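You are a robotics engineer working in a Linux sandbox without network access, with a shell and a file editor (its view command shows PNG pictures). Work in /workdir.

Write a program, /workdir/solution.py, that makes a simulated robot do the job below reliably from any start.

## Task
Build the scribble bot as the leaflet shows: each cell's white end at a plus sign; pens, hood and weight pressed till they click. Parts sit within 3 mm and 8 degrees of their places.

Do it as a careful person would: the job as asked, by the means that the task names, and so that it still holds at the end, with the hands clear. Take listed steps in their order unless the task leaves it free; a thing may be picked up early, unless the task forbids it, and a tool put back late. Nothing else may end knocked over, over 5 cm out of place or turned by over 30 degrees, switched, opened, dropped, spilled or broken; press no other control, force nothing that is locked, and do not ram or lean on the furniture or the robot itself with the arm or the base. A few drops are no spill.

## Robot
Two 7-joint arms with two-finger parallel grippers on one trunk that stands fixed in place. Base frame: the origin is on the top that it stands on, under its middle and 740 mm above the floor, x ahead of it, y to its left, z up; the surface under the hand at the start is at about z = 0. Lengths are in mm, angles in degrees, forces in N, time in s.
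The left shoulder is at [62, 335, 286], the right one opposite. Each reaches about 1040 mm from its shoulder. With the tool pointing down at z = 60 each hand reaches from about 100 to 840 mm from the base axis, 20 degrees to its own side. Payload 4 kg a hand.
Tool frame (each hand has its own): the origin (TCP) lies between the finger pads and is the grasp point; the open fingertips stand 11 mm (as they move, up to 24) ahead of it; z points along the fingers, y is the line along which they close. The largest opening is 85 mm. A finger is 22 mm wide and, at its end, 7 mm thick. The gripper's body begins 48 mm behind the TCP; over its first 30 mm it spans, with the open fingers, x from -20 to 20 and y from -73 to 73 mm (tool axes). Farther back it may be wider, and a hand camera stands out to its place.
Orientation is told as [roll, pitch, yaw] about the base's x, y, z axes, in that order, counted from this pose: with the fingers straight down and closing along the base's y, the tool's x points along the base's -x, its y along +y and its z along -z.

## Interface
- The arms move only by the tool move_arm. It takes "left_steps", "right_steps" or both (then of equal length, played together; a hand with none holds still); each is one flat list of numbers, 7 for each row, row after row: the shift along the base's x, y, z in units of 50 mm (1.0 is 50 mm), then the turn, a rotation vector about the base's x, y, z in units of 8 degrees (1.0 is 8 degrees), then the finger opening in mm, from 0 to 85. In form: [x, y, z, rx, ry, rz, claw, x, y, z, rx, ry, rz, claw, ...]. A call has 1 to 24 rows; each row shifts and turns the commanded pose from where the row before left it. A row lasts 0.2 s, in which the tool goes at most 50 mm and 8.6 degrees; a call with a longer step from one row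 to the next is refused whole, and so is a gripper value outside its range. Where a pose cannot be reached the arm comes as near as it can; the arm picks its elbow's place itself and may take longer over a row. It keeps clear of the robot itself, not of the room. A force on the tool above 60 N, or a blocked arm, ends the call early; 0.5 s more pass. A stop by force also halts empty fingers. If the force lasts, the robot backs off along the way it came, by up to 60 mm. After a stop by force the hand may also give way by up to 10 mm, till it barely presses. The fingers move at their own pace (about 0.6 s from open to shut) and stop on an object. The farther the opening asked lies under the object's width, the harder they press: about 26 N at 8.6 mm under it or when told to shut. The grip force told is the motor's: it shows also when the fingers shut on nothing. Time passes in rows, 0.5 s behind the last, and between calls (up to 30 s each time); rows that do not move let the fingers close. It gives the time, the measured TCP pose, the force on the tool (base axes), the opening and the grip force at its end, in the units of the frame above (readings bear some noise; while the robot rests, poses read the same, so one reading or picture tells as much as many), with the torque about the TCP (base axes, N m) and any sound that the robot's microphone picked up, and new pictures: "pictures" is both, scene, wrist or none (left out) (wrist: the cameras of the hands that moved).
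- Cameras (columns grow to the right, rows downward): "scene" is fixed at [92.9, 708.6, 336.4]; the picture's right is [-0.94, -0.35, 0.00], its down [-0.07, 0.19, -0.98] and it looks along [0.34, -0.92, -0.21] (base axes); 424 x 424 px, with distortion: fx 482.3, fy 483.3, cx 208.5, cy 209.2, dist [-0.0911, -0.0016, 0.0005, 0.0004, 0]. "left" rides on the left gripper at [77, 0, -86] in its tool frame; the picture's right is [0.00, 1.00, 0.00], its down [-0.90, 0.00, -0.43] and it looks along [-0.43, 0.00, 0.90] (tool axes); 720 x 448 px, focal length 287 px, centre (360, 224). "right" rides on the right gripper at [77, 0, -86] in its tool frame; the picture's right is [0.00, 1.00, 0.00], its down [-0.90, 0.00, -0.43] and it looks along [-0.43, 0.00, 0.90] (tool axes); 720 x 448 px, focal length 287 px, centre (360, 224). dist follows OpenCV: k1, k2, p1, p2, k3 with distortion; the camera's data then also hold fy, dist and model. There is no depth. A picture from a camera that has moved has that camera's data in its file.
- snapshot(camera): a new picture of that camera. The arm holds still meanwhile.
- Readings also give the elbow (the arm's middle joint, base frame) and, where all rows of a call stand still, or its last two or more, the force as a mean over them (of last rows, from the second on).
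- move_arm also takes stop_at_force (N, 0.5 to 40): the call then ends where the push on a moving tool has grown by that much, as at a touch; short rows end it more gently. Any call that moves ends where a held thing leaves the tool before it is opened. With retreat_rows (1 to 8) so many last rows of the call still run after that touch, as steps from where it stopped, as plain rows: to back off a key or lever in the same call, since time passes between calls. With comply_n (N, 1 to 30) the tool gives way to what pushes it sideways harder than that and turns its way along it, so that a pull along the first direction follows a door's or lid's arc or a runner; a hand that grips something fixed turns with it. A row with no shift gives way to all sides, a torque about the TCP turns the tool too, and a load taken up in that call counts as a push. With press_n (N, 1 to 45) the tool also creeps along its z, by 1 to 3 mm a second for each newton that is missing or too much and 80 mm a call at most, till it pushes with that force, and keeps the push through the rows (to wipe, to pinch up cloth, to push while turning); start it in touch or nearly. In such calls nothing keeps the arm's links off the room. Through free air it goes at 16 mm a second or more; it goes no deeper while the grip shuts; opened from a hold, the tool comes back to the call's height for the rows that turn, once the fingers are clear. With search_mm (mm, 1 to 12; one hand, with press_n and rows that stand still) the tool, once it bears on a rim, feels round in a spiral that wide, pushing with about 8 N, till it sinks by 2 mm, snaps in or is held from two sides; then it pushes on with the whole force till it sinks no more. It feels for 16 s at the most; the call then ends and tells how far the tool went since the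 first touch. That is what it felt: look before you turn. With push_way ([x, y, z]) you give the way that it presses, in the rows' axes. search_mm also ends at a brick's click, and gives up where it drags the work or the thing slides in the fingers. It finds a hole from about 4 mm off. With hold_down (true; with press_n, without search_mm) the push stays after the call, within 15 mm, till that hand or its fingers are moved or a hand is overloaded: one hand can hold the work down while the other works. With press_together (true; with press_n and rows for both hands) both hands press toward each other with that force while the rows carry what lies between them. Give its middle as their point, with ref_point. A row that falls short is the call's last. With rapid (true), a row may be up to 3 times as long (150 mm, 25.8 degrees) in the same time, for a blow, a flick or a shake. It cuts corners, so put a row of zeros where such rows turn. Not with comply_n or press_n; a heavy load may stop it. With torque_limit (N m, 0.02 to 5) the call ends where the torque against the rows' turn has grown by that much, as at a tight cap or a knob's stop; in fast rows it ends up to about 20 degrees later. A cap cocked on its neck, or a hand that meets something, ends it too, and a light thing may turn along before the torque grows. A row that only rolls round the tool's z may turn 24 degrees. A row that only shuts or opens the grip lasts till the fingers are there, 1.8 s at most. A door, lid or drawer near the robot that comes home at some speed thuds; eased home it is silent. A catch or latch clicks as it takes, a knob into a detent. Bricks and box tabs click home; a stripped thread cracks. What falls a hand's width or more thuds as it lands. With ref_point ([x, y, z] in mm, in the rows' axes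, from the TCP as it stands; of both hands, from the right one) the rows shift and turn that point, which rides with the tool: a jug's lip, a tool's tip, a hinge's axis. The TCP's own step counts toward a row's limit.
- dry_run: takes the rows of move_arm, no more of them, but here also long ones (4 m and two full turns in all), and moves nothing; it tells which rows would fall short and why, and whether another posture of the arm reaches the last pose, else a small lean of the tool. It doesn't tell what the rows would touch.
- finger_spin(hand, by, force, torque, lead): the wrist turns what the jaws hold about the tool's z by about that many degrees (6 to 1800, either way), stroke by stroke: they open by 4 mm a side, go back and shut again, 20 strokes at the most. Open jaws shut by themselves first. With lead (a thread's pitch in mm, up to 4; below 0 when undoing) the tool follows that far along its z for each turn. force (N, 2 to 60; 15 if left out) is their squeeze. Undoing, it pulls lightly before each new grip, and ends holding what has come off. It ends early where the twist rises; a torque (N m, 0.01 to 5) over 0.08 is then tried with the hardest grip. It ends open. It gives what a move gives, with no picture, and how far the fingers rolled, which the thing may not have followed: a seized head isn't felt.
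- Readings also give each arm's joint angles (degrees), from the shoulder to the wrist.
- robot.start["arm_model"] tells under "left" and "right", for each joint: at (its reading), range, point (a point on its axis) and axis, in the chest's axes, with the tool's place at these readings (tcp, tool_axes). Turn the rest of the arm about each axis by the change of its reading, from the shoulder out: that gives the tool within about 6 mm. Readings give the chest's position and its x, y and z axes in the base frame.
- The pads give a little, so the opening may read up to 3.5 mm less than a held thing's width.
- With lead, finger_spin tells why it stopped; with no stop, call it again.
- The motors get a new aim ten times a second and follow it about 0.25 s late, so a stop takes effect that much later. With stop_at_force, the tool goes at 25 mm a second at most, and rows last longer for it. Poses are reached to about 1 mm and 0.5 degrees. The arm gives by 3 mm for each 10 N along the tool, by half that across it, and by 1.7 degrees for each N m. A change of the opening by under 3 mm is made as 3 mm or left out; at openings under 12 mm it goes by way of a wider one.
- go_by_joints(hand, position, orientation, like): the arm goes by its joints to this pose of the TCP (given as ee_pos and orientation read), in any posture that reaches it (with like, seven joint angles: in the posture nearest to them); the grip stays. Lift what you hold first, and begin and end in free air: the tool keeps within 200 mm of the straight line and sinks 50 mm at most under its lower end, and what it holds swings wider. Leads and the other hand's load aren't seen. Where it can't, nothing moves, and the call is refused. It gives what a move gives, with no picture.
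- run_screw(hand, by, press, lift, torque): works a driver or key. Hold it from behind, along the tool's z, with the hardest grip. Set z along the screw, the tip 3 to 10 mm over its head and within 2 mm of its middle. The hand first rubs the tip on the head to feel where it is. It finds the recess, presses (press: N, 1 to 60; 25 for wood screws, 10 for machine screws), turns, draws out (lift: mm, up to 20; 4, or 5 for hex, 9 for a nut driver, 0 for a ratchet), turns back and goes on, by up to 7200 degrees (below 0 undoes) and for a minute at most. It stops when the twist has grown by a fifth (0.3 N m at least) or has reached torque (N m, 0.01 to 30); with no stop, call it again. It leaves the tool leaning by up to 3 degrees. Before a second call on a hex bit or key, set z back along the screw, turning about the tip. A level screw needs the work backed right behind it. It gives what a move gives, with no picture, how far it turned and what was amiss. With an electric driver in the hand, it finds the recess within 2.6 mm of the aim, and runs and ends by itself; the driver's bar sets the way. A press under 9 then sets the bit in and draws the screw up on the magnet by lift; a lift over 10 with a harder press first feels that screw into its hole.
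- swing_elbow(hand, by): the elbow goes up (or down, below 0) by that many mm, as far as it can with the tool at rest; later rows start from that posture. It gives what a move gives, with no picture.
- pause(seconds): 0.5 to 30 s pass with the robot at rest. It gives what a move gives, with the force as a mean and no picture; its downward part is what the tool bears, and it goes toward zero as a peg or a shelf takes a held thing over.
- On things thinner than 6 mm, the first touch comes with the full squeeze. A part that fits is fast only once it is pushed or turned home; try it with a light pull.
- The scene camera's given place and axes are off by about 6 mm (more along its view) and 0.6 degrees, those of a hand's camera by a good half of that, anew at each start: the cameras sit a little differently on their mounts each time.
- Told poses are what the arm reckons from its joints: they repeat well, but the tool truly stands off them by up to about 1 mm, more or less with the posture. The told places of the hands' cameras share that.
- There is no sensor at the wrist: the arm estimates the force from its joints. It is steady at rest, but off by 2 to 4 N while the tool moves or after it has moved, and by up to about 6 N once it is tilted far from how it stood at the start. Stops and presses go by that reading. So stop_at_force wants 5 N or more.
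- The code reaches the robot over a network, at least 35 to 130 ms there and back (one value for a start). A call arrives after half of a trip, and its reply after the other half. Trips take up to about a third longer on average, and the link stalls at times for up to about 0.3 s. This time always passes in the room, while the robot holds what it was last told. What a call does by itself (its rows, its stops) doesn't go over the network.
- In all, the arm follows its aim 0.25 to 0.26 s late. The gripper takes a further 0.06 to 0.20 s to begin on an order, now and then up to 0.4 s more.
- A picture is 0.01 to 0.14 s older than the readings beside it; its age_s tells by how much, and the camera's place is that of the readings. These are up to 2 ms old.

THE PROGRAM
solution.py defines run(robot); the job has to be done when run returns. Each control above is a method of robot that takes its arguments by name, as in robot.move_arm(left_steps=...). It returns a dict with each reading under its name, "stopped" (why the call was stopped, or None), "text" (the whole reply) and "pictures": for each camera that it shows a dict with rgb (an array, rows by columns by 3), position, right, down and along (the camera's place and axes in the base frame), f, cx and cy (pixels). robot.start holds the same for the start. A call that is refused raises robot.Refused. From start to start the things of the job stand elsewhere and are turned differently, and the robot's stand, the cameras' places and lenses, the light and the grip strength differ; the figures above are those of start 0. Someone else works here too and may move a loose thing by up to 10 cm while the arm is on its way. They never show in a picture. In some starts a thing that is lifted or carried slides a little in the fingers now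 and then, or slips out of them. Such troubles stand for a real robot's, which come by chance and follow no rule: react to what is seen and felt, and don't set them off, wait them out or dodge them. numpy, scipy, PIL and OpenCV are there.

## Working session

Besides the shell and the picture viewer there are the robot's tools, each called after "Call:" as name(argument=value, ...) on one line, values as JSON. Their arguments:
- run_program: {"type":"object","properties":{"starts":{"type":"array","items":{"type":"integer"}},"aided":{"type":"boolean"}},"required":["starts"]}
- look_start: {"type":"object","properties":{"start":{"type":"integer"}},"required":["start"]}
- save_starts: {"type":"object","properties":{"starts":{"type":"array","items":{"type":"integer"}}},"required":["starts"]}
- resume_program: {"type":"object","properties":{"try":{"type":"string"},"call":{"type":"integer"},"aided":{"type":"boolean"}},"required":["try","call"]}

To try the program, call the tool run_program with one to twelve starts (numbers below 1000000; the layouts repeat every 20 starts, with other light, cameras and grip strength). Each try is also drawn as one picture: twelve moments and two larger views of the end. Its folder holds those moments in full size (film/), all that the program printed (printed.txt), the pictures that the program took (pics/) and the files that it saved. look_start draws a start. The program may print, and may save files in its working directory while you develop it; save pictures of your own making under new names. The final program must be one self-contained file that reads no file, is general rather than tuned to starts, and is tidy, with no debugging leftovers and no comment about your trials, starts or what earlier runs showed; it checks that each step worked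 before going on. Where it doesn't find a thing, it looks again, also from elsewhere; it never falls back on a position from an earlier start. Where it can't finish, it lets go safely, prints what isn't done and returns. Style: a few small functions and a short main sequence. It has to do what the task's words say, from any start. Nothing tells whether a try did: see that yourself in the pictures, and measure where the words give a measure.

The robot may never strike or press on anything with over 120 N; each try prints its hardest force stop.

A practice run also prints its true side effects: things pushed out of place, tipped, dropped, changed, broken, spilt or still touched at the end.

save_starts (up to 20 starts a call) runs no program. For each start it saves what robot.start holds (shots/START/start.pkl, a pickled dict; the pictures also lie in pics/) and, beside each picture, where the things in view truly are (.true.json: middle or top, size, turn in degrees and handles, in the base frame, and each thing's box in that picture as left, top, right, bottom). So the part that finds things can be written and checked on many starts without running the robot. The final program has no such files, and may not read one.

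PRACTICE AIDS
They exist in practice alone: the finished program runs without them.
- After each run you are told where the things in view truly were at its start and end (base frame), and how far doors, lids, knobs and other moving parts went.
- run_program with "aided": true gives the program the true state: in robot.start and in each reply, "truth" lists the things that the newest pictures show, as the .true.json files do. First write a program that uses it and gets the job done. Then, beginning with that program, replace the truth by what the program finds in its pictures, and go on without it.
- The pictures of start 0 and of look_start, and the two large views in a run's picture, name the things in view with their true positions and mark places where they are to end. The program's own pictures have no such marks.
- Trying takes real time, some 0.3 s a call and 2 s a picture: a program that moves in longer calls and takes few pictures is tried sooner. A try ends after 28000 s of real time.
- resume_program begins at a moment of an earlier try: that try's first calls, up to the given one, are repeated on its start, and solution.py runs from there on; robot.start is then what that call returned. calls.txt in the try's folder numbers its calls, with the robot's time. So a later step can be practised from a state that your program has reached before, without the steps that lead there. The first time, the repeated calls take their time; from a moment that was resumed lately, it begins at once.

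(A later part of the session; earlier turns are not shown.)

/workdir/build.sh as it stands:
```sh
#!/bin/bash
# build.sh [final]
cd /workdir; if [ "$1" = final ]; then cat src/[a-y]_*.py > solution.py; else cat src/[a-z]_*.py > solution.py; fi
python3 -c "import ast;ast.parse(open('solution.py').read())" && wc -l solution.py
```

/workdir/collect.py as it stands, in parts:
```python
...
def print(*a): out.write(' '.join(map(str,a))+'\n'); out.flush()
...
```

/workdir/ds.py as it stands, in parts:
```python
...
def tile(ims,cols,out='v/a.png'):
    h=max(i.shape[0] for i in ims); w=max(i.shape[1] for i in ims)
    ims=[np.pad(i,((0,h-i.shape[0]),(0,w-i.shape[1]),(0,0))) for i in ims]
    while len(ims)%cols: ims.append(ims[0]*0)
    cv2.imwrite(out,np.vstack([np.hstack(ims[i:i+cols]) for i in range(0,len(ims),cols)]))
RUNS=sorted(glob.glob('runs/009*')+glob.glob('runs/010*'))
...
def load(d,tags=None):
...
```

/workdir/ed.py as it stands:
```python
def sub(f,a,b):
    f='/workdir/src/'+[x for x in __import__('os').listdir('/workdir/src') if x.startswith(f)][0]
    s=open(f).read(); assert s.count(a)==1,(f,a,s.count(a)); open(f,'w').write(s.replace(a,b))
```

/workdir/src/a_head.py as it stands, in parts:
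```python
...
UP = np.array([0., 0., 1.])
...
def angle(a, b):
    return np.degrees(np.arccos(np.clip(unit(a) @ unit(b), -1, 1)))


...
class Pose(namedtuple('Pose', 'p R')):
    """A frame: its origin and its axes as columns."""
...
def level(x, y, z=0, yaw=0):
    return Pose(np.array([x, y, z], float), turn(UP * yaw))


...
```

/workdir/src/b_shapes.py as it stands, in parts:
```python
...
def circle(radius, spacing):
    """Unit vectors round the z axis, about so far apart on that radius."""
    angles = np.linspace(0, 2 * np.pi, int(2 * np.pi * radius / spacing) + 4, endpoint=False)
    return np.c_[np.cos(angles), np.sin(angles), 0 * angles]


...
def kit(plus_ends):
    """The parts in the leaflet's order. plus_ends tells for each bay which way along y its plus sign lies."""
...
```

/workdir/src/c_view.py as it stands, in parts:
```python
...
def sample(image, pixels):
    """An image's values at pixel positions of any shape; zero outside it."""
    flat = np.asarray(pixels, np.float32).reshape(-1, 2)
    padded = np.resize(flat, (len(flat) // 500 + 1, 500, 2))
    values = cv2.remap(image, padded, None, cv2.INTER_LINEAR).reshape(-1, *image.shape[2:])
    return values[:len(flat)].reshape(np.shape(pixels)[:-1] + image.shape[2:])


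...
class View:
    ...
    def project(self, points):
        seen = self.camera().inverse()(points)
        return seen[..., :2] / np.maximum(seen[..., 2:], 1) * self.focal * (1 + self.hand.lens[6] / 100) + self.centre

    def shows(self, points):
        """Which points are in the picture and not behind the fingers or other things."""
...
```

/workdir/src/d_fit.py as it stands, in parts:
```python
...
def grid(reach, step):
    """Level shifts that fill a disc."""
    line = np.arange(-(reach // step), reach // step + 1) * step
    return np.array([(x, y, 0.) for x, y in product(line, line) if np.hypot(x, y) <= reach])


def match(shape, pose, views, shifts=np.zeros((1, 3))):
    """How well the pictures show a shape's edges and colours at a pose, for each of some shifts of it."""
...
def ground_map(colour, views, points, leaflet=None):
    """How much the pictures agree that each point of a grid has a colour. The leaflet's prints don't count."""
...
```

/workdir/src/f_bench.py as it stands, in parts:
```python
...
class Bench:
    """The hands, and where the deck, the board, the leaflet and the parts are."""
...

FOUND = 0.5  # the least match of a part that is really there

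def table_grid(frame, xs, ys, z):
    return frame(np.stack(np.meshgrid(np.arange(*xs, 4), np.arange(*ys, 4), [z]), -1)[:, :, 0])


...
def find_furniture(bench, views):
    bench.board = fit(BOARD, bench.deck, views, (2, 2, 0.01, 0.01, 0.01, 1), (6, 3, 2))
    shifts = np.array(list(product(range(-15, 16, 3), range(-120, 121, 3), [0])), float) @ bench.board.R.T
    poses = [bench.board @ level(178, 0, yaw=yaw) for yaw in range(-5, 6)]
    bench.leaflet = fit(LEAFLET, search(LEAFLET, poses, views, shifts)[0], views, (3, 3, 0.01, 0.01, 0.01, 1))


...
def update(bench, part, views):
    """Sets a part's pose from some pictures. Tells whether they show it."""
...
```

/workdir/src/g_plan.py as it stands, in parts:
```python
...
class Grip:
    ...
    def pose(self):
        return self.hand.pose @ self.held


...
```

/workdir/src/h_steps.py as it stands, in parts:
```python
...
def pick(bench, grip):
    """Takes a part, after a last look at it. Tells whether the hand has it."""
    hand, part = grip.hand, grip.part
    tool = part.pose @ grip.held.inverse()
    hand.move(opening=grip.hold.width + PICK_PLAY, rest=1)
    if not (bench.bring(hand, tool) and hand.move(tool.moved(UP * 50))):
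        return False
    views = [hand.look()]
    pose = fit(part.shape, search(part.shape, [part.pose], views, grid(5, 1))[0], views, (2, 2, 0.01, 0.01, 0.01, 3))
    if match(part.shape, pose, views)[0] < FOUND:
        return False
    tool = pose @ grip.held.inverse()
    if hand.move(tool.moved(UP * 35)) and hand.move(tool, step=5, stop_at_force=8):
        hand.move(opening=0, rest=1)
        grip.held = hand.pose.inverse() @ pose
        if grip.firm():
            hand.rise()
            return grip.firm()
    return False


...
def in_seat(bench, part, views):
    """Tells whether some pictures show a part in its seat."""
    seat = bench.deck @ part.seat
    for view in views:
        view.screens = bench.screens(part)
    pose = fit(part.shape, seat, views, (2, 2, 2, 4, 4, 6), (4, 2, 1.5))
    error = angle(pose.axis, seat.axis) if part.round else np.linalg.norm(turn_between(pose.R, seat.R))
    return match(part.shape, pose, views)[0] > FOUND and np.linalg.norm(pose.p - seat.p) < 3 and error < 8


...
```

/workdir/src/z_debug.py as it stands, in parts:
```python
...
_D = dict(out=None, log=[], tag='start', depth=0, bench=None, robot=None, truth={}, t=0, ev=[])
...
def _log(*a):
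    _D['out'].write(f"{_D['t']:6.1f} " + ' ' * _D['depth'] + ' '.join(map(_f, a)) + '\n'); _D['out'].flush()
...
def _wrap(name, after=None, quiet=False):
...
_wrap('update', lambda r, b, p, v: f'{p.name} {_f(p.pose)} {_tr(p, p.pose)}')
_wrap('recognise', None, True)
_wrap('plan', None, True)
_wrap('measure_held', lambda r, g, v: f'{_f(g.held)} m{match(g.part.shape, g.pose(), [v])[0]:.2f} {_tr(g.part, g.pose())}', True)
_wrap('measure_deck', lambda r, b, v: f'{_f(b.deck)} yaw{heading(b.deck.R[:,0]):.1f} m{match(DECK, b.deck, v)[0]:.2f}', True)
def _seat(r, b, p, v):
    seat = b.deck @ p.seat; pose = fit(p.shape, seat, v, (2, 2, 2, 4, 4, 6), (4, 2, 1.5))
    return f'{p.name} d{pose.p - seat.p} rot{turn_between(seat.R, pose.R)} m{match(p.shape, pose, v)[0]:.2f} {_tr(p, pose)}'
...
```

```bash
cd /workdir && grep -v ' #[0-9]' runs/012_start1/out.txt | cut -c1-200 | head -120
```

```text
   0.0 find_deck  
  12.7 find_deck -> None  (0.2s)
  12.7 calibrate  left
  20.1  look v0 left <[317.7  -1.2 150. ] ax[   0    0 -100] hx173>
  28.6  look v1 left <[318.   -1.5 235.1] ax[   0    0 -100] hx-97>
  37.1  look v2 left <[318.3  -1.2 149.9] ax[   0    0 -100] hx-7>
  45.6  look v3 left <[318.   -1.  235.1] ax[   0    0 -100] hx83>
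  45.6 calibrate -> [v0 v1 v2 v3] <[330.2  -0.1   0. ] ax[  0   0 100] hx-0> lens [0.02, 4.75, 8.98, -0.35, -0.07, -0.04, 0.44] tone [-0.11999999731779099, 0.12999999523162842, 4.119999885559082] (0.6
  45.6 calibrate  right
  64.6  look v4 right <[330.2   0.1 150.4] ax[   0    0 -100] hx-174>
  73.1  look v5 right <[330.3   0.2 235.2] ax[   0    0 -100] hx96>
  81.4  look v6 right <[330.1  -0.5 150.4] ax[   0    0 -100] hx7>
  89.8  look v7 right <[330.4   0.2 235. ] ax[   0    0 -100] hx-84>
  89.8 calibrate -> [v4 v5 v6 v7] <[329.8  -0.1   0. ] ax[  0   0 100] hx-0> lens [2.63, -2.53, -4.17, -0.05, 0.16, 0.01, -0.27] tone [-0.1899999976158142, 0.15000000596046448, 4.349999904632568] (0.5
  89.8 plus_ends  [v0 v1 v2 v3 v4 v5 v6 v7]
  89.8 plus_ends -> [1 -1]  (0.0s)
  89.8 survey 
  95.6  look v8 right <[ 462.9 -294.1  270. ] ax[   0    0 -100] hx-160>
  99.6  look v9 right <[ 254.2 -279.7  270.1] ax[   0    0 -100] hx-140>
 116.9  look v10 right <[ 285.9 -104.7  270.4] ax[   0    0 -100] hx180>
 121.0  look v11 right <[ 486.1 -105.1  270.1] ax[   0    0 -100] hx180>
 136.0  look v12 left <[467.7 103.9 269.6] ax[   0    0 -100] hx-180>
 140.0  look v13 left <[267.6 105.1 270.2] ax[   0    0 -100] hx-180>
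 144.7  look v14 left <[285.6 325.2 269.6] ax[   0    0 -100] hx-160>
 148.8  look v15 left <[485.5 325.1 269.8] ax[   0    0 -100] hx-160>
 148.8 survey -> [v8 v9 v10 v11 v12 v13 v14 v15]  (1.2s)
 148.8 find_furniture -> None <[329.8   0.2  -0. ] ax[  0   0 100] hx-0> <[499.8  -8.7  -0. ] ax[  0   0 100] hx1> (0.1s)
 148.8 update  cell [v8 v9 v10 v11 v12 v13 v14 v15]
 148.8  recognise -> [0.13 <[252.7  84.1  87.2] ax[  0   0 100] hx-15>]  (0.3s)
 148.8 update -> False cell None  (0.6s)
 148.8 update  cell [v8 v9 v10 v11 v12 v13 v14 v15]
 148.8  recognise -> [0.13 <[252.7  84.1  87.2] ax[  0   0 100] hx-15>]  (0.3s)
 148.8 update -> False cell None  (0.6s)
 148.8 update  motor [v8 v9 v10 v11 v12 v13 v14 v15]
 148.8  recognise -> [0.36 <[ 564.5 -215.4   24.6] ax[  5 -14  99] hx-20>]  (0.4s)
 148.8 update -> False motor None  (0.7s)
 148.8 update  hood [v8 v9 v10 v11 v12 v13 v14 v15]
 148.8  recognise -> [0.69 <[ 412.2 -301.5   26.5] ax[13 19 97] hx135>]  (0.3s)
 148.8  recognise -> [0.14 <[ 24.1 -72.7  23.3] ax[32 26 91] hx134>]  (0.2s)
 148.8  recognise -> [0.08 <[ 32.1 -99.2  20.3] ax[-87  50   0] hx-120>]  (0.2s)
 148.8  recognise -> [0.47 <[ 422.9 -315.7   22.9] ax[-30  23  93] hx-131>]  (0.3s)
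 148.8 update -> True hood <[ 412.2 -301.5   26.5] ax[13 19 97] hx135> TRUTH[415.0, -298.0, 29.0] yaw-144.0 tilt0 err[-2.8 -3.5 -2.5] (1.5s)
 148.8 update  green pen [v8 v9 v10 v11 v12 v13 v14 v15]
 148.8  recognise -> [0.34 <[501.7 407.7  45. ] ax[  0   0 100] hx-15>]  (0.3s)
 148.8  recognise -> [0.45 <[514.9 493.4   8. ] ax[ 20 -98   0] hx11>]  (0.3s)
 148.8  recognise -> [0.23 <[525.4 340.1  45. ] ax[  0   0 100] hx-15>]  (0.3s)
 148.8 update -> False green pen None  (1.3s)
 148.8 update  blue pen [v8 v9 v10 v11 v12 v13 v14 v15]
 148.8  recognise -> [0.28 <[ 514.6 -369.9   45. ] ax[  0   0 100] hx-15>]  (0.3s)
 148.8  recognise -> [0.34 <[ 560.5 -318.    45. ] ax[  0   0 100] hx-15>]  (0.3s)
 148.8  recognise -> [0.27 <[ 538.3 -326.4   45. ] ax[  0   0 100] hx-7>]  (0.3s)
 148.8 update -> False blue pen None  (1.3s)
 148.8 update  red pen [v8 v9 v10 v11 v12 v13 v14 v15]
 148.8  recognise -> [0.10 <[391.7 327.3   8. ] ax[98 18  0] hx100>]  (0.3s)
 148.8 update -> False red pen None  (0.6s)
 148.8 update  weight [v8 v9 v10 v11 v12 v13 v14 v15]
 148.8  recognise -> [0.63 <[215.8 -24.7  10.4] ax[  0   0 100] hx12>]  (0.7s)
 148.8  recognise -> [0.46 <[208.5   3.6   2.9] ax[100   0   0] hx90>]  (0.7s)
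 148.8  recognise -> [0.37 <[208.6 -51.    9. ] ax[100   0   0] hx-90>]  (0.7s)
 148.8  recognise -> [0.10 <[195.5 -94.3   7.2] ax[ 5 10 99] hx179>]  (0.7s)
 148.8 update -> True weight <[215.8 -24.7  10.4] ax[  0   0 100] hx12> TRUTH[216.0, -24.0, 18.0] yaw-2.0 tilt0 err[-0.2 -0.7 -7.6] (3.1s)
 148.8 install  cell
 148.8  locate  cell 0
 148.8   survey  1
 173.8    look v16 right <[ 461.1 -383.   269.9] ax[   0    0 -100] hx-60>
 177.9    look v17 right <[ 261.3 -382.9  269.6] ax[   0    0 -100] hx-60>
 183.1    look v18 right <[ 281.5 -177.9  270.1] ax[   0    0 -100] hx-60>
 187.1    look v19 right <[ 481.  -177.9  269.6] ax[   0    0 -100] hx-60>
 200.6    look v20 left <[461.9  33.1 270. ] ax[   0    0 -100] hx-60>
 204.6    look v21 left <[262.2  33.4 270.1] ax[   0    0 -100] hx-60>
 209.0    look v22 left <[282.1 238.2 269.6] ax[   0    0 -100] hx-60>
 213.1    look v23 left <[482.1 238.  270.1] ax[   0    0 -100] hx-60>
 213.1   survey -> [v16 v17 v18 v19 v20 v21 v22 v23]  (1.2s)
 213.1   update  cell [v16 v17 v18 v19 v20 v21 v22 v23]
 213.1   update -> False cell None  (0.3s)
 213.1   survey  2
 220.9    look v24 right <[ 434.4 -227.   270.2] ax[   0    0 -100] hx80>
 224.9    look v25 right <[ 234.3 -227.2  269.7] ax[   0    0 -100] hx80>
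 229.1    look v26 right <[254.5 -22.5 269.6] ax[   0    0 -100] hx80>
 233.0    look v27 right <[454.7 -22.6 270. ] ax[   0    0 -100] hx80>
 247.6    look v28 left <[434.  187.3 270.5] ax[   0    0 -100] hx80>
 251.5    look v29 left <[233.7 186.7 270.5] ax[   0    0 -100] hx80>
 257.1    look v30 left <[253.8 392.2 269.7] ax[   0    0 -100] hx80>
 261.2    look v31 left <[453.8 392.  270.2] ax[   0    0 -100] hx80>
 261.2   survey -> [v24 v25 v26 v27 v28 v29 v30 v31]  (1.2s)
 261.2   update  cell [v24 v25 v26 v27 v28 v29 v30 v31]
 261.2    recognise -> [0.11 <[309.9 308.6   6.9] ax[100  -1   0] hx90>]  (0.3s)
 261.2   update -> False cell None  (0.6s)
 261.2   survey  3
 282.8    look v32 right <[ 341.2 -338.9  270.6] ax[   0    0 -100] hx-160>
 286.5    look v33 right <[ 207.6 -319.   270.3] ax[   0    0 -100] hx-140>
 303.3    look v34 right <[ 161.1 -133.1  269.9] ax[   0    0 -100] hx-160>
 307.6    look v35 right <[ 360.7 -133.5  270.2] ax[   0    0 -100] hx-160>
 321.8    look v36 left <[341.9  75.8 270.4] ax[   0    0 -100] hx-160>
 325.4    look v37 left <[206.1  99.5 270.2] ax[   0    0 -100] hx-160>
 329.1    look v38 left <[176.6 256.4 269.7] ax[   0    0 -100] hx-140>
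 334.1    look v39 left <[362.  281.1 270. ] ax[   0    0 -100] hx-160>
 334.1   survey -> [v32 v33 v34 v35 v36 v37 v38 v39]  (1.2s)
 334.1   update  cell [v32 v33 v34 v35 v36 v37 v38 v39]
 334.1    recognise -> [0.29 <[279.8  50.2  87.2] ax[   0    0 -100] hx-32>]  (0.3s)
 334.1   update -> False cell None  (0.5s)
 334.1   survey  4
 347.9    look v40 right <[ 498.5 -338.8  269.8] ax[   0    0 -100] hx-20>
 352.0    look v41 right <[ 298.7 -338.6  270.3] ax[   0    0 -100] hx-20>
 356.8    look v42 right <[ 318.6 -133.8  269.7] ax[   0    0 -100] hx-20>
 360.9    look v43 right <[ 518.2 -134.2  269.7] ax[   0    0 -100] hx-20>
 373.1    look v44 left <[498.1  77.6 269.7] ax[   0    0 -100] hx-20>
 377.2    look v45 left <[297.9  77.6 270.2] ax[   0    0 -100] hx-20>
 381.9    look v46 left <[318.2 282.3 269.8] ax[   0    0 -100] hx-20>
 386.1    look v47 left <[518.5 281.9 270.3] ax[   0    0 -100] hx-20>
 386.1   survey -> [v40 v41 v42 v43 v44 v45 v46 v47]  (1.1s)
 386.1   update  cell [v40 v41 v42 v43 v44 v45 v46 v47]
 386.1   update -> False cell None  (0.3s)
```

```bash
cd /workdir && cat >> ds.py <<'E'
def fake(d,V=None,H=None,T=None):
    b=Bench.__new__(Bench); b.parts=kit((1,-1)); b.busy=None
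    c=np.array([t for t in T if 'deck' in t['name']][0]['centre'])*[1,1,0]+[0,7,0]; b.deck=b.board=Pose(c,np.eye(3))
    L=[t for t in T if 'leaflet' in t['name']]; b.leaflet=level(c[0]+175,L[0]['centre'][1] if L else c[1]); return b
E
cat > t15.py <<'E'
from ds import *
V,H,T=load('runs/012_start1'); b=fake(0,V,H,T); W=V[8:16]
pts=np.array([t['centre'] for t in T if any(k in t['name'] for k in('cell','shaker','hood','weight','pen'))])
ims=[]
for v in (V[0],V[4],V[12],V[13]):
    im=np.clip(v.rgb[...,::-1]*1.3,0,255).astype('u1').copy()
    for p in v.project(pts): cv2.circle(im,tuple(p.round().astype(int)),2,(255,0,255),-1)
    ims.append(im)
tile(ims,2)
ims=[]
for c,z in (('teal',20),('steel',40),('black',30),('green',90),('blue',90),('red',90),('orange',20)):
    m=ground_map(c,W,table_grid(b.board,(-300,240),(-460,460),z),b.leaflet); ims.append(cv2.resize((255*m).astype('u1'),None,fx=1.5,fy=1.5)[...,None].repeat(3,2)); print(c,m.max())
tile(ims,7,'v/b.png')
for t in T:
    if any(k in t['name'] for k in('cell','shaker','pen')):
        p=np.array(t['centre'])+UP*(32 if 'pen' in t['name'] else 0); print(t['name'],[ (sample(v.tones,v.project(p[None]))[0]-v.hand.board_tone).round(2).tolist() for v in W if v.shows(p[None])[0]][:4])
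E
python3 t15.py | cut -c1-330
```

```text
teal 0.9090909090909092
steel 0.9090909090909092
black 0.9431820149573722
green 0.9433962264150944
blue 0.9302325581395349
red 0.9302325581395349
orange 0.9302325581395349
round cell [[-0.5899999737739563, -0.20000000298023224, -0.5699999928474426], [-0.5600000023841858, -0.23000000417232513, 0.05999999865889549], [-0.550000011920929, -0.23000000417232513, 0.23000000417232513]]
round cell [[-0.5199999809265137, -0.20000000298023224, -0.3199999928474426], [-0.47999998927116394, -0.2199999988079071, 0.07999999821186066], [-0.4399999976158142, -0.23000000417232513, 0.25]]
shaker motor [[0.20000000298023224, -0.18000000715255737, 0.2199999988079071], [0.2199999988079071, -0.20999999344348907, 0.5400000214576721], [0.2199999988079071, -0.20999999344348907, 0.36000001430511475]]
red felt pen [[1.4299999475479126, -0.38999998569488525, -0.6800000071525574], [1.4700000286102295, -0.30000001192092896, -0.15000000596046448], [1.2300000190734863, -0.2800000011920929, 0.20000000298023224]]
blue felt pen [[-0.05000000074505806, 0.28999999165534973, 0.18000000715255737], [-0.25999999046325684, 0.4099999964237213, -0.25999999046325684], [-0.28999999165534973, 0.4300000071525574, -0.17000000178813934]]
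green felt pen [[-0.5, -0.8600000143051147, -0.6499999761581421], [-0.30000001192092896, -0.699999988079071, 0.20999999344348907], [-0.5899999737739563, -0.8500000238418579, -0.2199999988079071], [-0.5299999713897705, -0.7900000214576721, -0.3199999928474426]]
```

View /workdir/v/a.png

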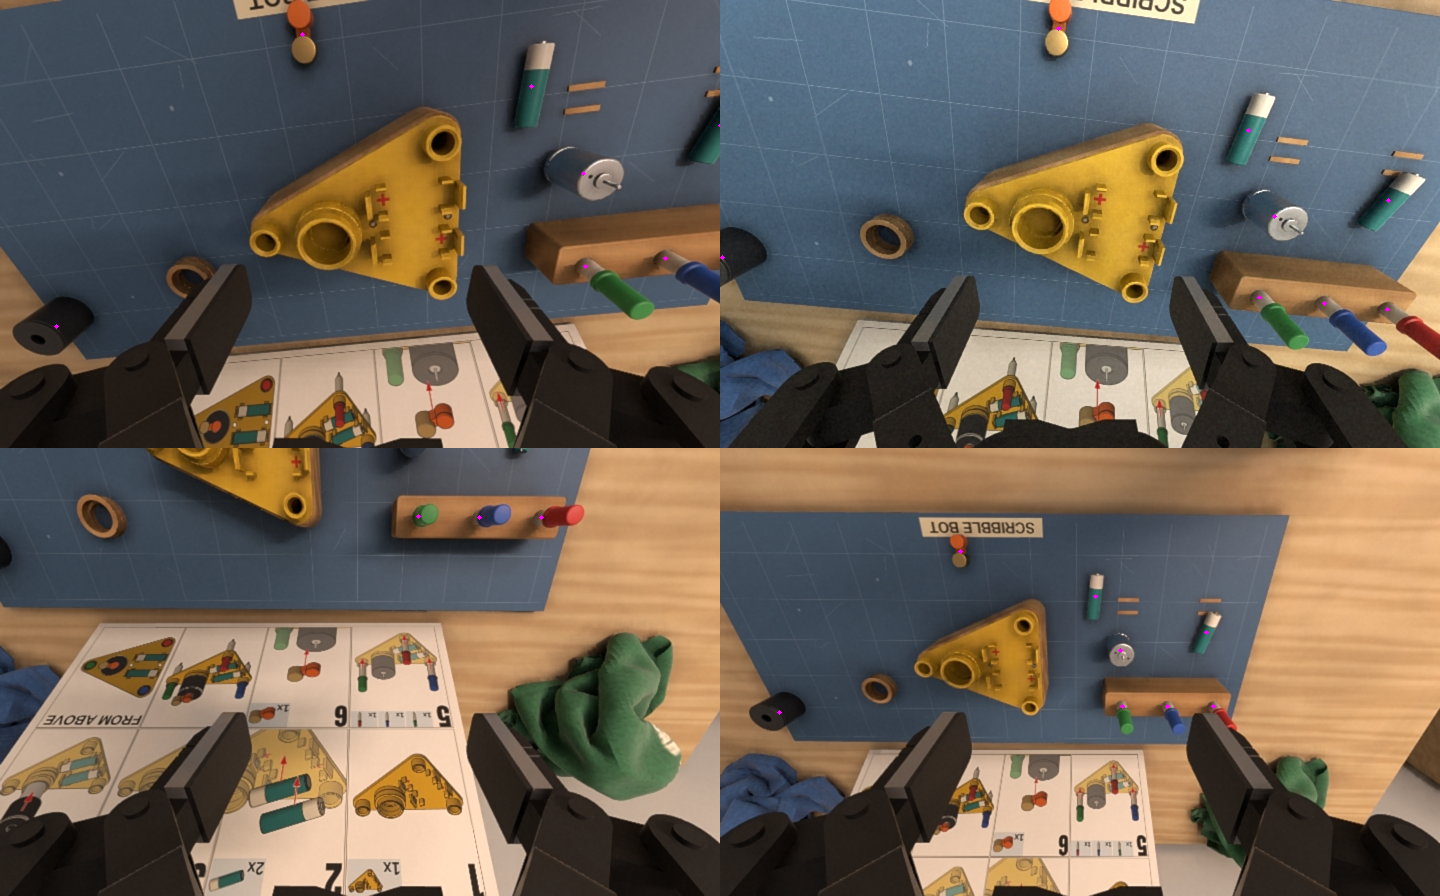

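View /workdir/v/b.png

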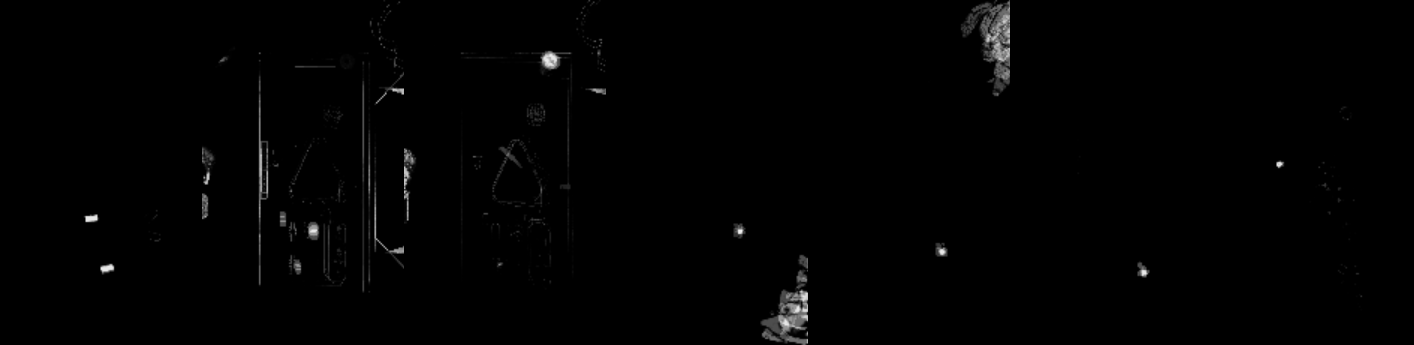

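```bash
cd /workdir && python3 - <<'E'
from ed import sub
sub('f',"if (near == ground).any()]","if (abs(near - ground) < 1).any()]")
sub('z',"{np.round(h.board_tone,2).tolist()}","{np.round(h.board_tone.astype(float),2).tolist()}")
E
cat > t16.py <<'E'
from ds import *
import __main__
KEY={'green pen': 'green felt', 'blue pen': 'blue felt', 'red pen': 'red felt', 'motor': 'shaker'}
rec=recognise; LOG=[]
def recognise(*a):
    r=rec(*a); LOG.append(r); return r
import ds; ds.recognise=recognise
def err(p,pose,T):
    ts=[t for t in T if KEY.get(p.name,p.name) in t['name']]
    c=pose.p+(pose.axis*4.4 if p.name=='motor' else 0); t=min(ts,key=lambda t:np.linalg.norm(c-t['centre'])); return c-t['centre'],t
for d in (sys.argv[2:] or RUNS+['runs/012_start1']):
    V,H,T=load(d); b=fake(0,V,H,T)
    for h in H.values():
        W=[v for v in V if v.hand is h and v.tag[:3]=='cal']; pts=b.deck(grid(145,5)+UP*12); tn=np.vstack([sample(v.tones,v.project(pts[v.shows(pts)])) for v in W]); h.board_tone=np.median(tn[tn[:,0]<tn[:,1]],0)
    W=[v for v in V if v.tag=='survey'][:8]; find_furniture(b,W); o=[]
    for p in b.parts:
        LOG.clear()
        if sys.argv[1]=='s': ok=update(b,p,W)
        else:
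            C=[v for v in V if v.tag==p.name.replace('blue ','')]; C=C[3:] if p is b.parts[1] else C[:3]
            if not C: continue
            ok=update(b,p,C)
        good=[s for s,q in LOG if np.linalg.norm(err(p,q,T)[0])<8]; bad=[s for s,q in LOG if np.linalg.norm(err(p,q,T)[0])>=8]
        e,t=err(p,p.pose,T) if ok else (None,None)
        o.append(f"{p.name[0]}:{max(good+[0]):.2f}/{max(bad+[0]):.2f}"+(f"[{e[0]:.1f},{e[1]:.1f},{e[2]:.1f}]t{angle(p.pose.axis,UP):.0f}" if ok else ' MISS'))
    print(d[-2:],' '.join(o))
E
python3 t16.py s > o1.txt & python3 t16.py c > o2.txt; wait; cat o1.txt o2.txt
```

```text
25 c:0.92/0.64[-0.9,-0.1,-0.1]t90 c:0.92/0.17[-0.6,0.9,-0.1]t90 m:0.82/0.56[-0.3,0.4,-0.3]t0 h:0.90/0.55[0.7,-0.2,-0.5]t0 g:0.90/0.30[0.3,-0.1,0.0]t0 b:0.88/0.35[0.4,-0.1,0.0]t0 r:0.79/0.31[0.7,-1.2,0.0]t0 w:0.99/0.44[-0.1,-0.2,0.0]t0
23 c:0.85/0.43[-0.1,1.7,-0.1]t90 c:0.86/0.43[0.6,1.3,-0.1]t90 m:0.80/0.34[5.0,1.1,-0.6]t19 h:0.86/0.09[2.6,4.1,2.7]t10 g:0.90/0.26[0.2,0.6,0.0]t0 b:0.87/0.44[-0.0,0.9,0.0]t0 r:0.78/0.34[0.1,0.7,0.0]t0 w:1.03/0.41[1.9,3.3,-5.5]t0
29 c:0.84/0.42[-0.0,1.1,-0.1]t90 c:0.84/0.42[-0.1,1.4,-0.1]t90 m:0.81/0.67[0.2,0.1,-0.3]t0 h:1.04/0.39[1.0,-0.0,0.3]t90 g:0.88/0.26[1.0,-0.4,0.0]t0 b:0.87/0.42[0.8,-0.3,0.0]t0 r:0.71/0.28[0.4,-0.2,0.0]t0 w:0.92/0.44[-0.9,0.6,0.0]t0
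30 c:0.84/0.58[-0.9,-1.2,-0.0]t90 c:0.84/0.58[0.9,-1.7,-0.1]t90 m:0.78/0.43[-0.5,-0.4,-0.3]t0 h:0.87/0.55[-0.4,-0.3,-0.5]t0 g:0.87/0.26[0.2,-1.5,0.0]t0 b:0.86/0.37[0.5,-1.3,0.0]t0 r:0.72/0.32[1.0,-1.5,0.0]t0 w:0.72/0.23[-0.3,0.1,0.4]t90
31 c:0.90/0.22[-0.9,0.6,-0.0]t90 c:0.90/0.22[-1.2,-0.1,-0.1]t90 m:0.74/0.56[-0.3,-0.0,-0.3]t90 h:0.84/0.70[-1.0,0.9,-0.5]t0 g:0.87/0.40[-0.4,0.9,0.0]t0 b:0.86/0.36[-0.2,-0.4,0.0]t0 r:0.71/0.33[0.4,0.8,0.0]t0 w:0.98/0.41[-0.4,-0.0,0.0]t0
33 c:0.87/0.65[0.9,0.6,-0.1]t90 c:0.87/0.65[-0.3,-0.1,-0.1]t90 m:0.81/0.34[3.9,2.8,-0.6]t19 h:0.93/0.63[-0.2,-0.8,-0.5]t0 g:0.87/0.29[1.2,-0.0,0.0]t0 b:0.88/0.44[0.5,0.1,0.0]t0 r:0.72/0.32[0.3,0.3,0.0]t0 w:0.99/0.36[0.3,-1.2,0.0]t0
34 c:0.76/0.58[0.1,0.5,-0.1]t90 c:0.76/0.59[0.3,0.6,-0.0]t90 m:0.78/0.38[-0.2,-0.6,-0.3]t0 h:0.99/0.35[-0.5,-0.9,-0.5]t0 g:0.87/0.26[-0.1,0.2,0.0]t0 b:0.85/0.42[0.1,0.0,0.0]t0 r:0.70/0.25[-0.8,-0.1,0.0]t0 w:0.85/0.50[-1.2,-0.1,0.0]t0
36 c:0.89/0.52[1.0,1.1,-0.0]t90 c:0.89/0.32[1.8,1.1,-0.1]t90 m:0.79/0.41[0.4,0.2,-0.3]t0 h:0.97/0.64[-0.9,-1.0,-0.8]t19 g:0.85/0.25[0.7,0.3,0.0]t0 b:0.91/0.47[1.8,0.1,0.0]t0 r:0.75/0.36[1.8,0.1,0.0]t0 w:0.95/0.46[-0.2,-0.9,0.0]t0
37 c:0.79/0.35[0.4,-0.1,-0.0]t90 c:0.79/0.35[1.0,0.8,-0.1]t90 m:0.78/0.51[0.1,0.8,-0.3]t0 h:0.81/0.58[-1.1,-1.2,-0.5]t0 g:0.85/0.24[-1.0,0.8,0.0]t0 b:0.86/0.40[0.3,0.4,0.0]t0 r:0.72/0.27[-0.4,0.3,0.0]t0 w:0.76/0.36[-0.5,0.0,0.4]t90
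t1 c:0.86/0.52[0.9,0.3,-0.1]t90 c:0.86/0.52[1.9,-0.5,-1.1]t90 m:0.68/0.36[0.0,-0.0,-0.3]t0 h:0.86/0.47[-0.3,0.5,-0.5]t0 g:0.79/0.45[0.4,0.0,0.0]t0 b:0.82/0.34[0.4,-0.6,0.0]t0 r:0.82/0.27[0.4,0.2,0.0]t0 w:0.95/0.46[-0.3,0.1,0.0]t0
25 c:0.95/0.33[-1.1,-0.5,-0.1]t90 c:0.97/0.36[-0.5,0.8,-0.1]t90 m:0.92/0.65[0.1,-0.1,-0.3]t0 h:0.96/0.50[0.7,0.1,-0.5]t0 b:0.88/0.27[0.3,0.0,0.0]t0 w:1.00/0.31[0.1,0.3,0.0]t0
23 c:0.94/0.35[0.9,0.9,-0.1]t90 c:0.91/0.54[0.3,1.2,-0.1]t90 m:0.90/0.55[0.1,0.7,-0.3]t0 h:0.95/0.45[-0.2,0.4,-0.5]t0 b:0.89/0.27[0.1,0.9,0.0]t0 w:1.00/0.28[0.2,0.5,0.0]t0
29 c:0.91/0.44[-0.2,0.7,-0.1]t90 c:0.86/0.44[-0.3,0.6,-0.1]t90 m:0.95/0.41[0.3,0.2,-0.3]t0 h:0.98/0.48[0.3,-0.4,0.3]t90 b:0.85/0.23[0.1,-0.1,0.0]t0 w:1.02/0.29[0.0,0.6,0.0]t0
30 c:0.86/0.39[-0.6,-1.3,-0.1]t90 c:0.78/0.35[0.7,-1.6,-0.1]t90 m:0.82/0.35[0.3,0.2,-0.3]t0 h:0.88/0.50[0.3,0.4,-0.5]t0 b:0.83/0.21[0.2,-0.8,0.0]t0 w:0.76/0.42[0.5,0.4,0.4]t90
31 c:0.89/0.22[-0.5,-0.5,-0.1]t90 c:0.89/0.33[-0.8,-1.2,-0.1]t90 m:0.75/0.39[-0.2,0.2,-0.2]t90 h:0.92/0.52[0.2,0.2,-0.5]t0 b:0.88/0.24[-0.3,0.5,0.0]t0 w:1.00/0.30[-0.2,0.4,0.0]t0
33 c:0.90/0.50[-0.4,-0.8,-0.1]t90 c:0.88/0.37[1.3,0.6,-0.1]t90 m:0.75/0.39[0.7,-0.4,-0.3]t0 h:0.99/0.54[0.4,-0.2,-0.5]t0 b:0.85/0.23[0.5,-0.1,0.0]t0 w:1.04/0.40[0.7,0.2,0.0]t0
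34 c:0.62/0.37[0.1,0.7,-0.1]t90 c:0.84/0.22 MISS m:0.76/0.36[-0.2,-0.2,-0.3]t0 h:0.91/0.49[0.0,-0.0,-0.5]t0 b:0.85/0.29[-0.3,0.4,0.0]t0 w:0.87/0.42[-0.3,-0.3,0.0]t0
36 c:0.92/0.39[1.1,0.6,-0.0]t90 c:0.93/0.20[0.4,0.3,-0.1]t90 m:0.85/0.40[1.1,-0.9,-0.3]t0 h:0.94/0.45[-0.3,-0.6,-0.0]t22 b:0.89/0.25[1.1,-0.3,0.0]t0 w:0.98/0.40[0.7,-0.5,0.0]t0
37 c:0.86/0.27[0.4,-0.9,-0.1]t90 c:0.90/0.48[1.0,0.2,-0.1]t90 m:0.75/0.37[-0.1,-0.0,-0.3]t0 h:0.88/0.64[0.1,-0.1,-0.5]t0 b:0.86/0.23[-0.0,0.0,0.0]t0 w:0.75/0.38[-0.5,0.3,0.4]t90
t1 
```

```bash
cd /workdir && python3 - <<'E'
from ed import sub
sub('f',"FOUND = 0.5  # the least match of a part that is really there","FOUND, CONFIRMED = 0.6, 0.45  # the least match of a part that is sought, and of one that is where it should be")
sub('h',"if match(part.shape, pose, views)[0] < FOUND:","if match(part.shape, pose, views)[0] < CONFIRMED:")
sub('h',"[0] > FOUND and","[0] > CONFIRMED and")
sub('z',"_wrap('recognise', None, True)","""_wrap('recognise', None, True)
_fit = fit
def fit(shape, prior, views, *a, **k):
    r = _fit(shape, prior, views, *a, **k)
    if _D['tag'] == 'pick': _log('lastlook', r, 'd', r.p - prior.p, match(shape, r, views)[0])
    return r""")
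E
./build.sh
```

```text
1102 solution.py
```

Call:
run_program(starts=[1], aided=true)

```text
start 1: the program ran to its end; ended at 1380 s after 763 calls; force stops 0; side effects: none; picture: runs/013_start1/film.png
truly, at the start (base frame, mm): round cell middle [304.0, 255.0, 20.0], turned 168.0 degrees; round cell middle [263.0, 121.0, 19.0], turned 175.0 degrees; shaker motor middle [320.0, 151.0, 41.0], turned -25.0 degrees; red felt pen middle [385.0, 265.0, 57.0], turned -90.0 degrees; blue felt pen middle [385.0, 210.0, 57.0], turned -90.0 degrees; green felt pen middle [385.0, 155.0, 57.0], turned -90.0 degrees; motor hood middle [415.0, -298.0, 29.0], turned -144.0 degrees; wobble weight middle [216.0, -24.0, 18.0], turned -2.0 degrees; bot deck middle [330.0, -7.0, 71.0], turned -90.0 degrees; blue project board middle [330.0, 0.0, 31.0], turned -90.0 degrees; bot leaflet middle [595.0, -7.0, 133.0], turned -89.0 degrees; green club t-shirt middle [619.0, 410.0, 35.0], its own corners (two of the hem, then the upper outer ends) [[538.0, 415.0, 2.0], [614.0, 433.0, 1.0], [635.0, 312.0, 1.0], [558.0, 483.0, 3.0]], the middle of its top edge [711.0, 358.0, 2.0], 17% lying open
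truly, at the end (base frame, mm): round cell middle [314.0, 33.0, 69.0], turned -90.0 degrees; round cell middle [346.0, 33.0, 69.0], turned 90.0 degrees; red felt pen middle [282.0, 48.0, 59.0], turned 92.0 degrees; blue felt pen middle [378.0, 48.0, 59.0], turned 60.0 degrees; green felt pen middle [330.0, -62.0, 59.0], turned -1.0 degrees; motor hood middle [330.0, -22.0, 93.0], turned 105.0 degrees; wobble weight middle [330.0, -32.0, 119.0], turned -91.0 degrees; bot deck middle [330.0, -7.0, 71.0], turned -90.0 degrees; blue project board middle [330.0, 0.0, 31.0], turned -90.0 degrees; blue club t-shirt middle [620.0, -412.0, 37.0], its own corners (two of the hem, then the upper outer ends) [[632.0, -480.0, 2.0], [602.0, -435.0, 2.0], [610.0, -302.0, 1.0], [683.0, -426.0, 5.0]], the middle of its top edge [627.0, -375.0, 56.0], 17% lying open; bot leaflet middle [595.0, -7.0, 133.0], turned -89.0 degrees
The scribble bot is built.
t=1380 cpu=72 views=115 ['560:heard: thud | stopped (right hand): the held thing left the ', 'deliver:hood@560', 'insert:hood@714', 'deliver:hood@729', 'deliver:hood@788', 'deliver:hood@858', "1348:left joints allow a turn about the tool's z of: [360.0, -90."]
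```

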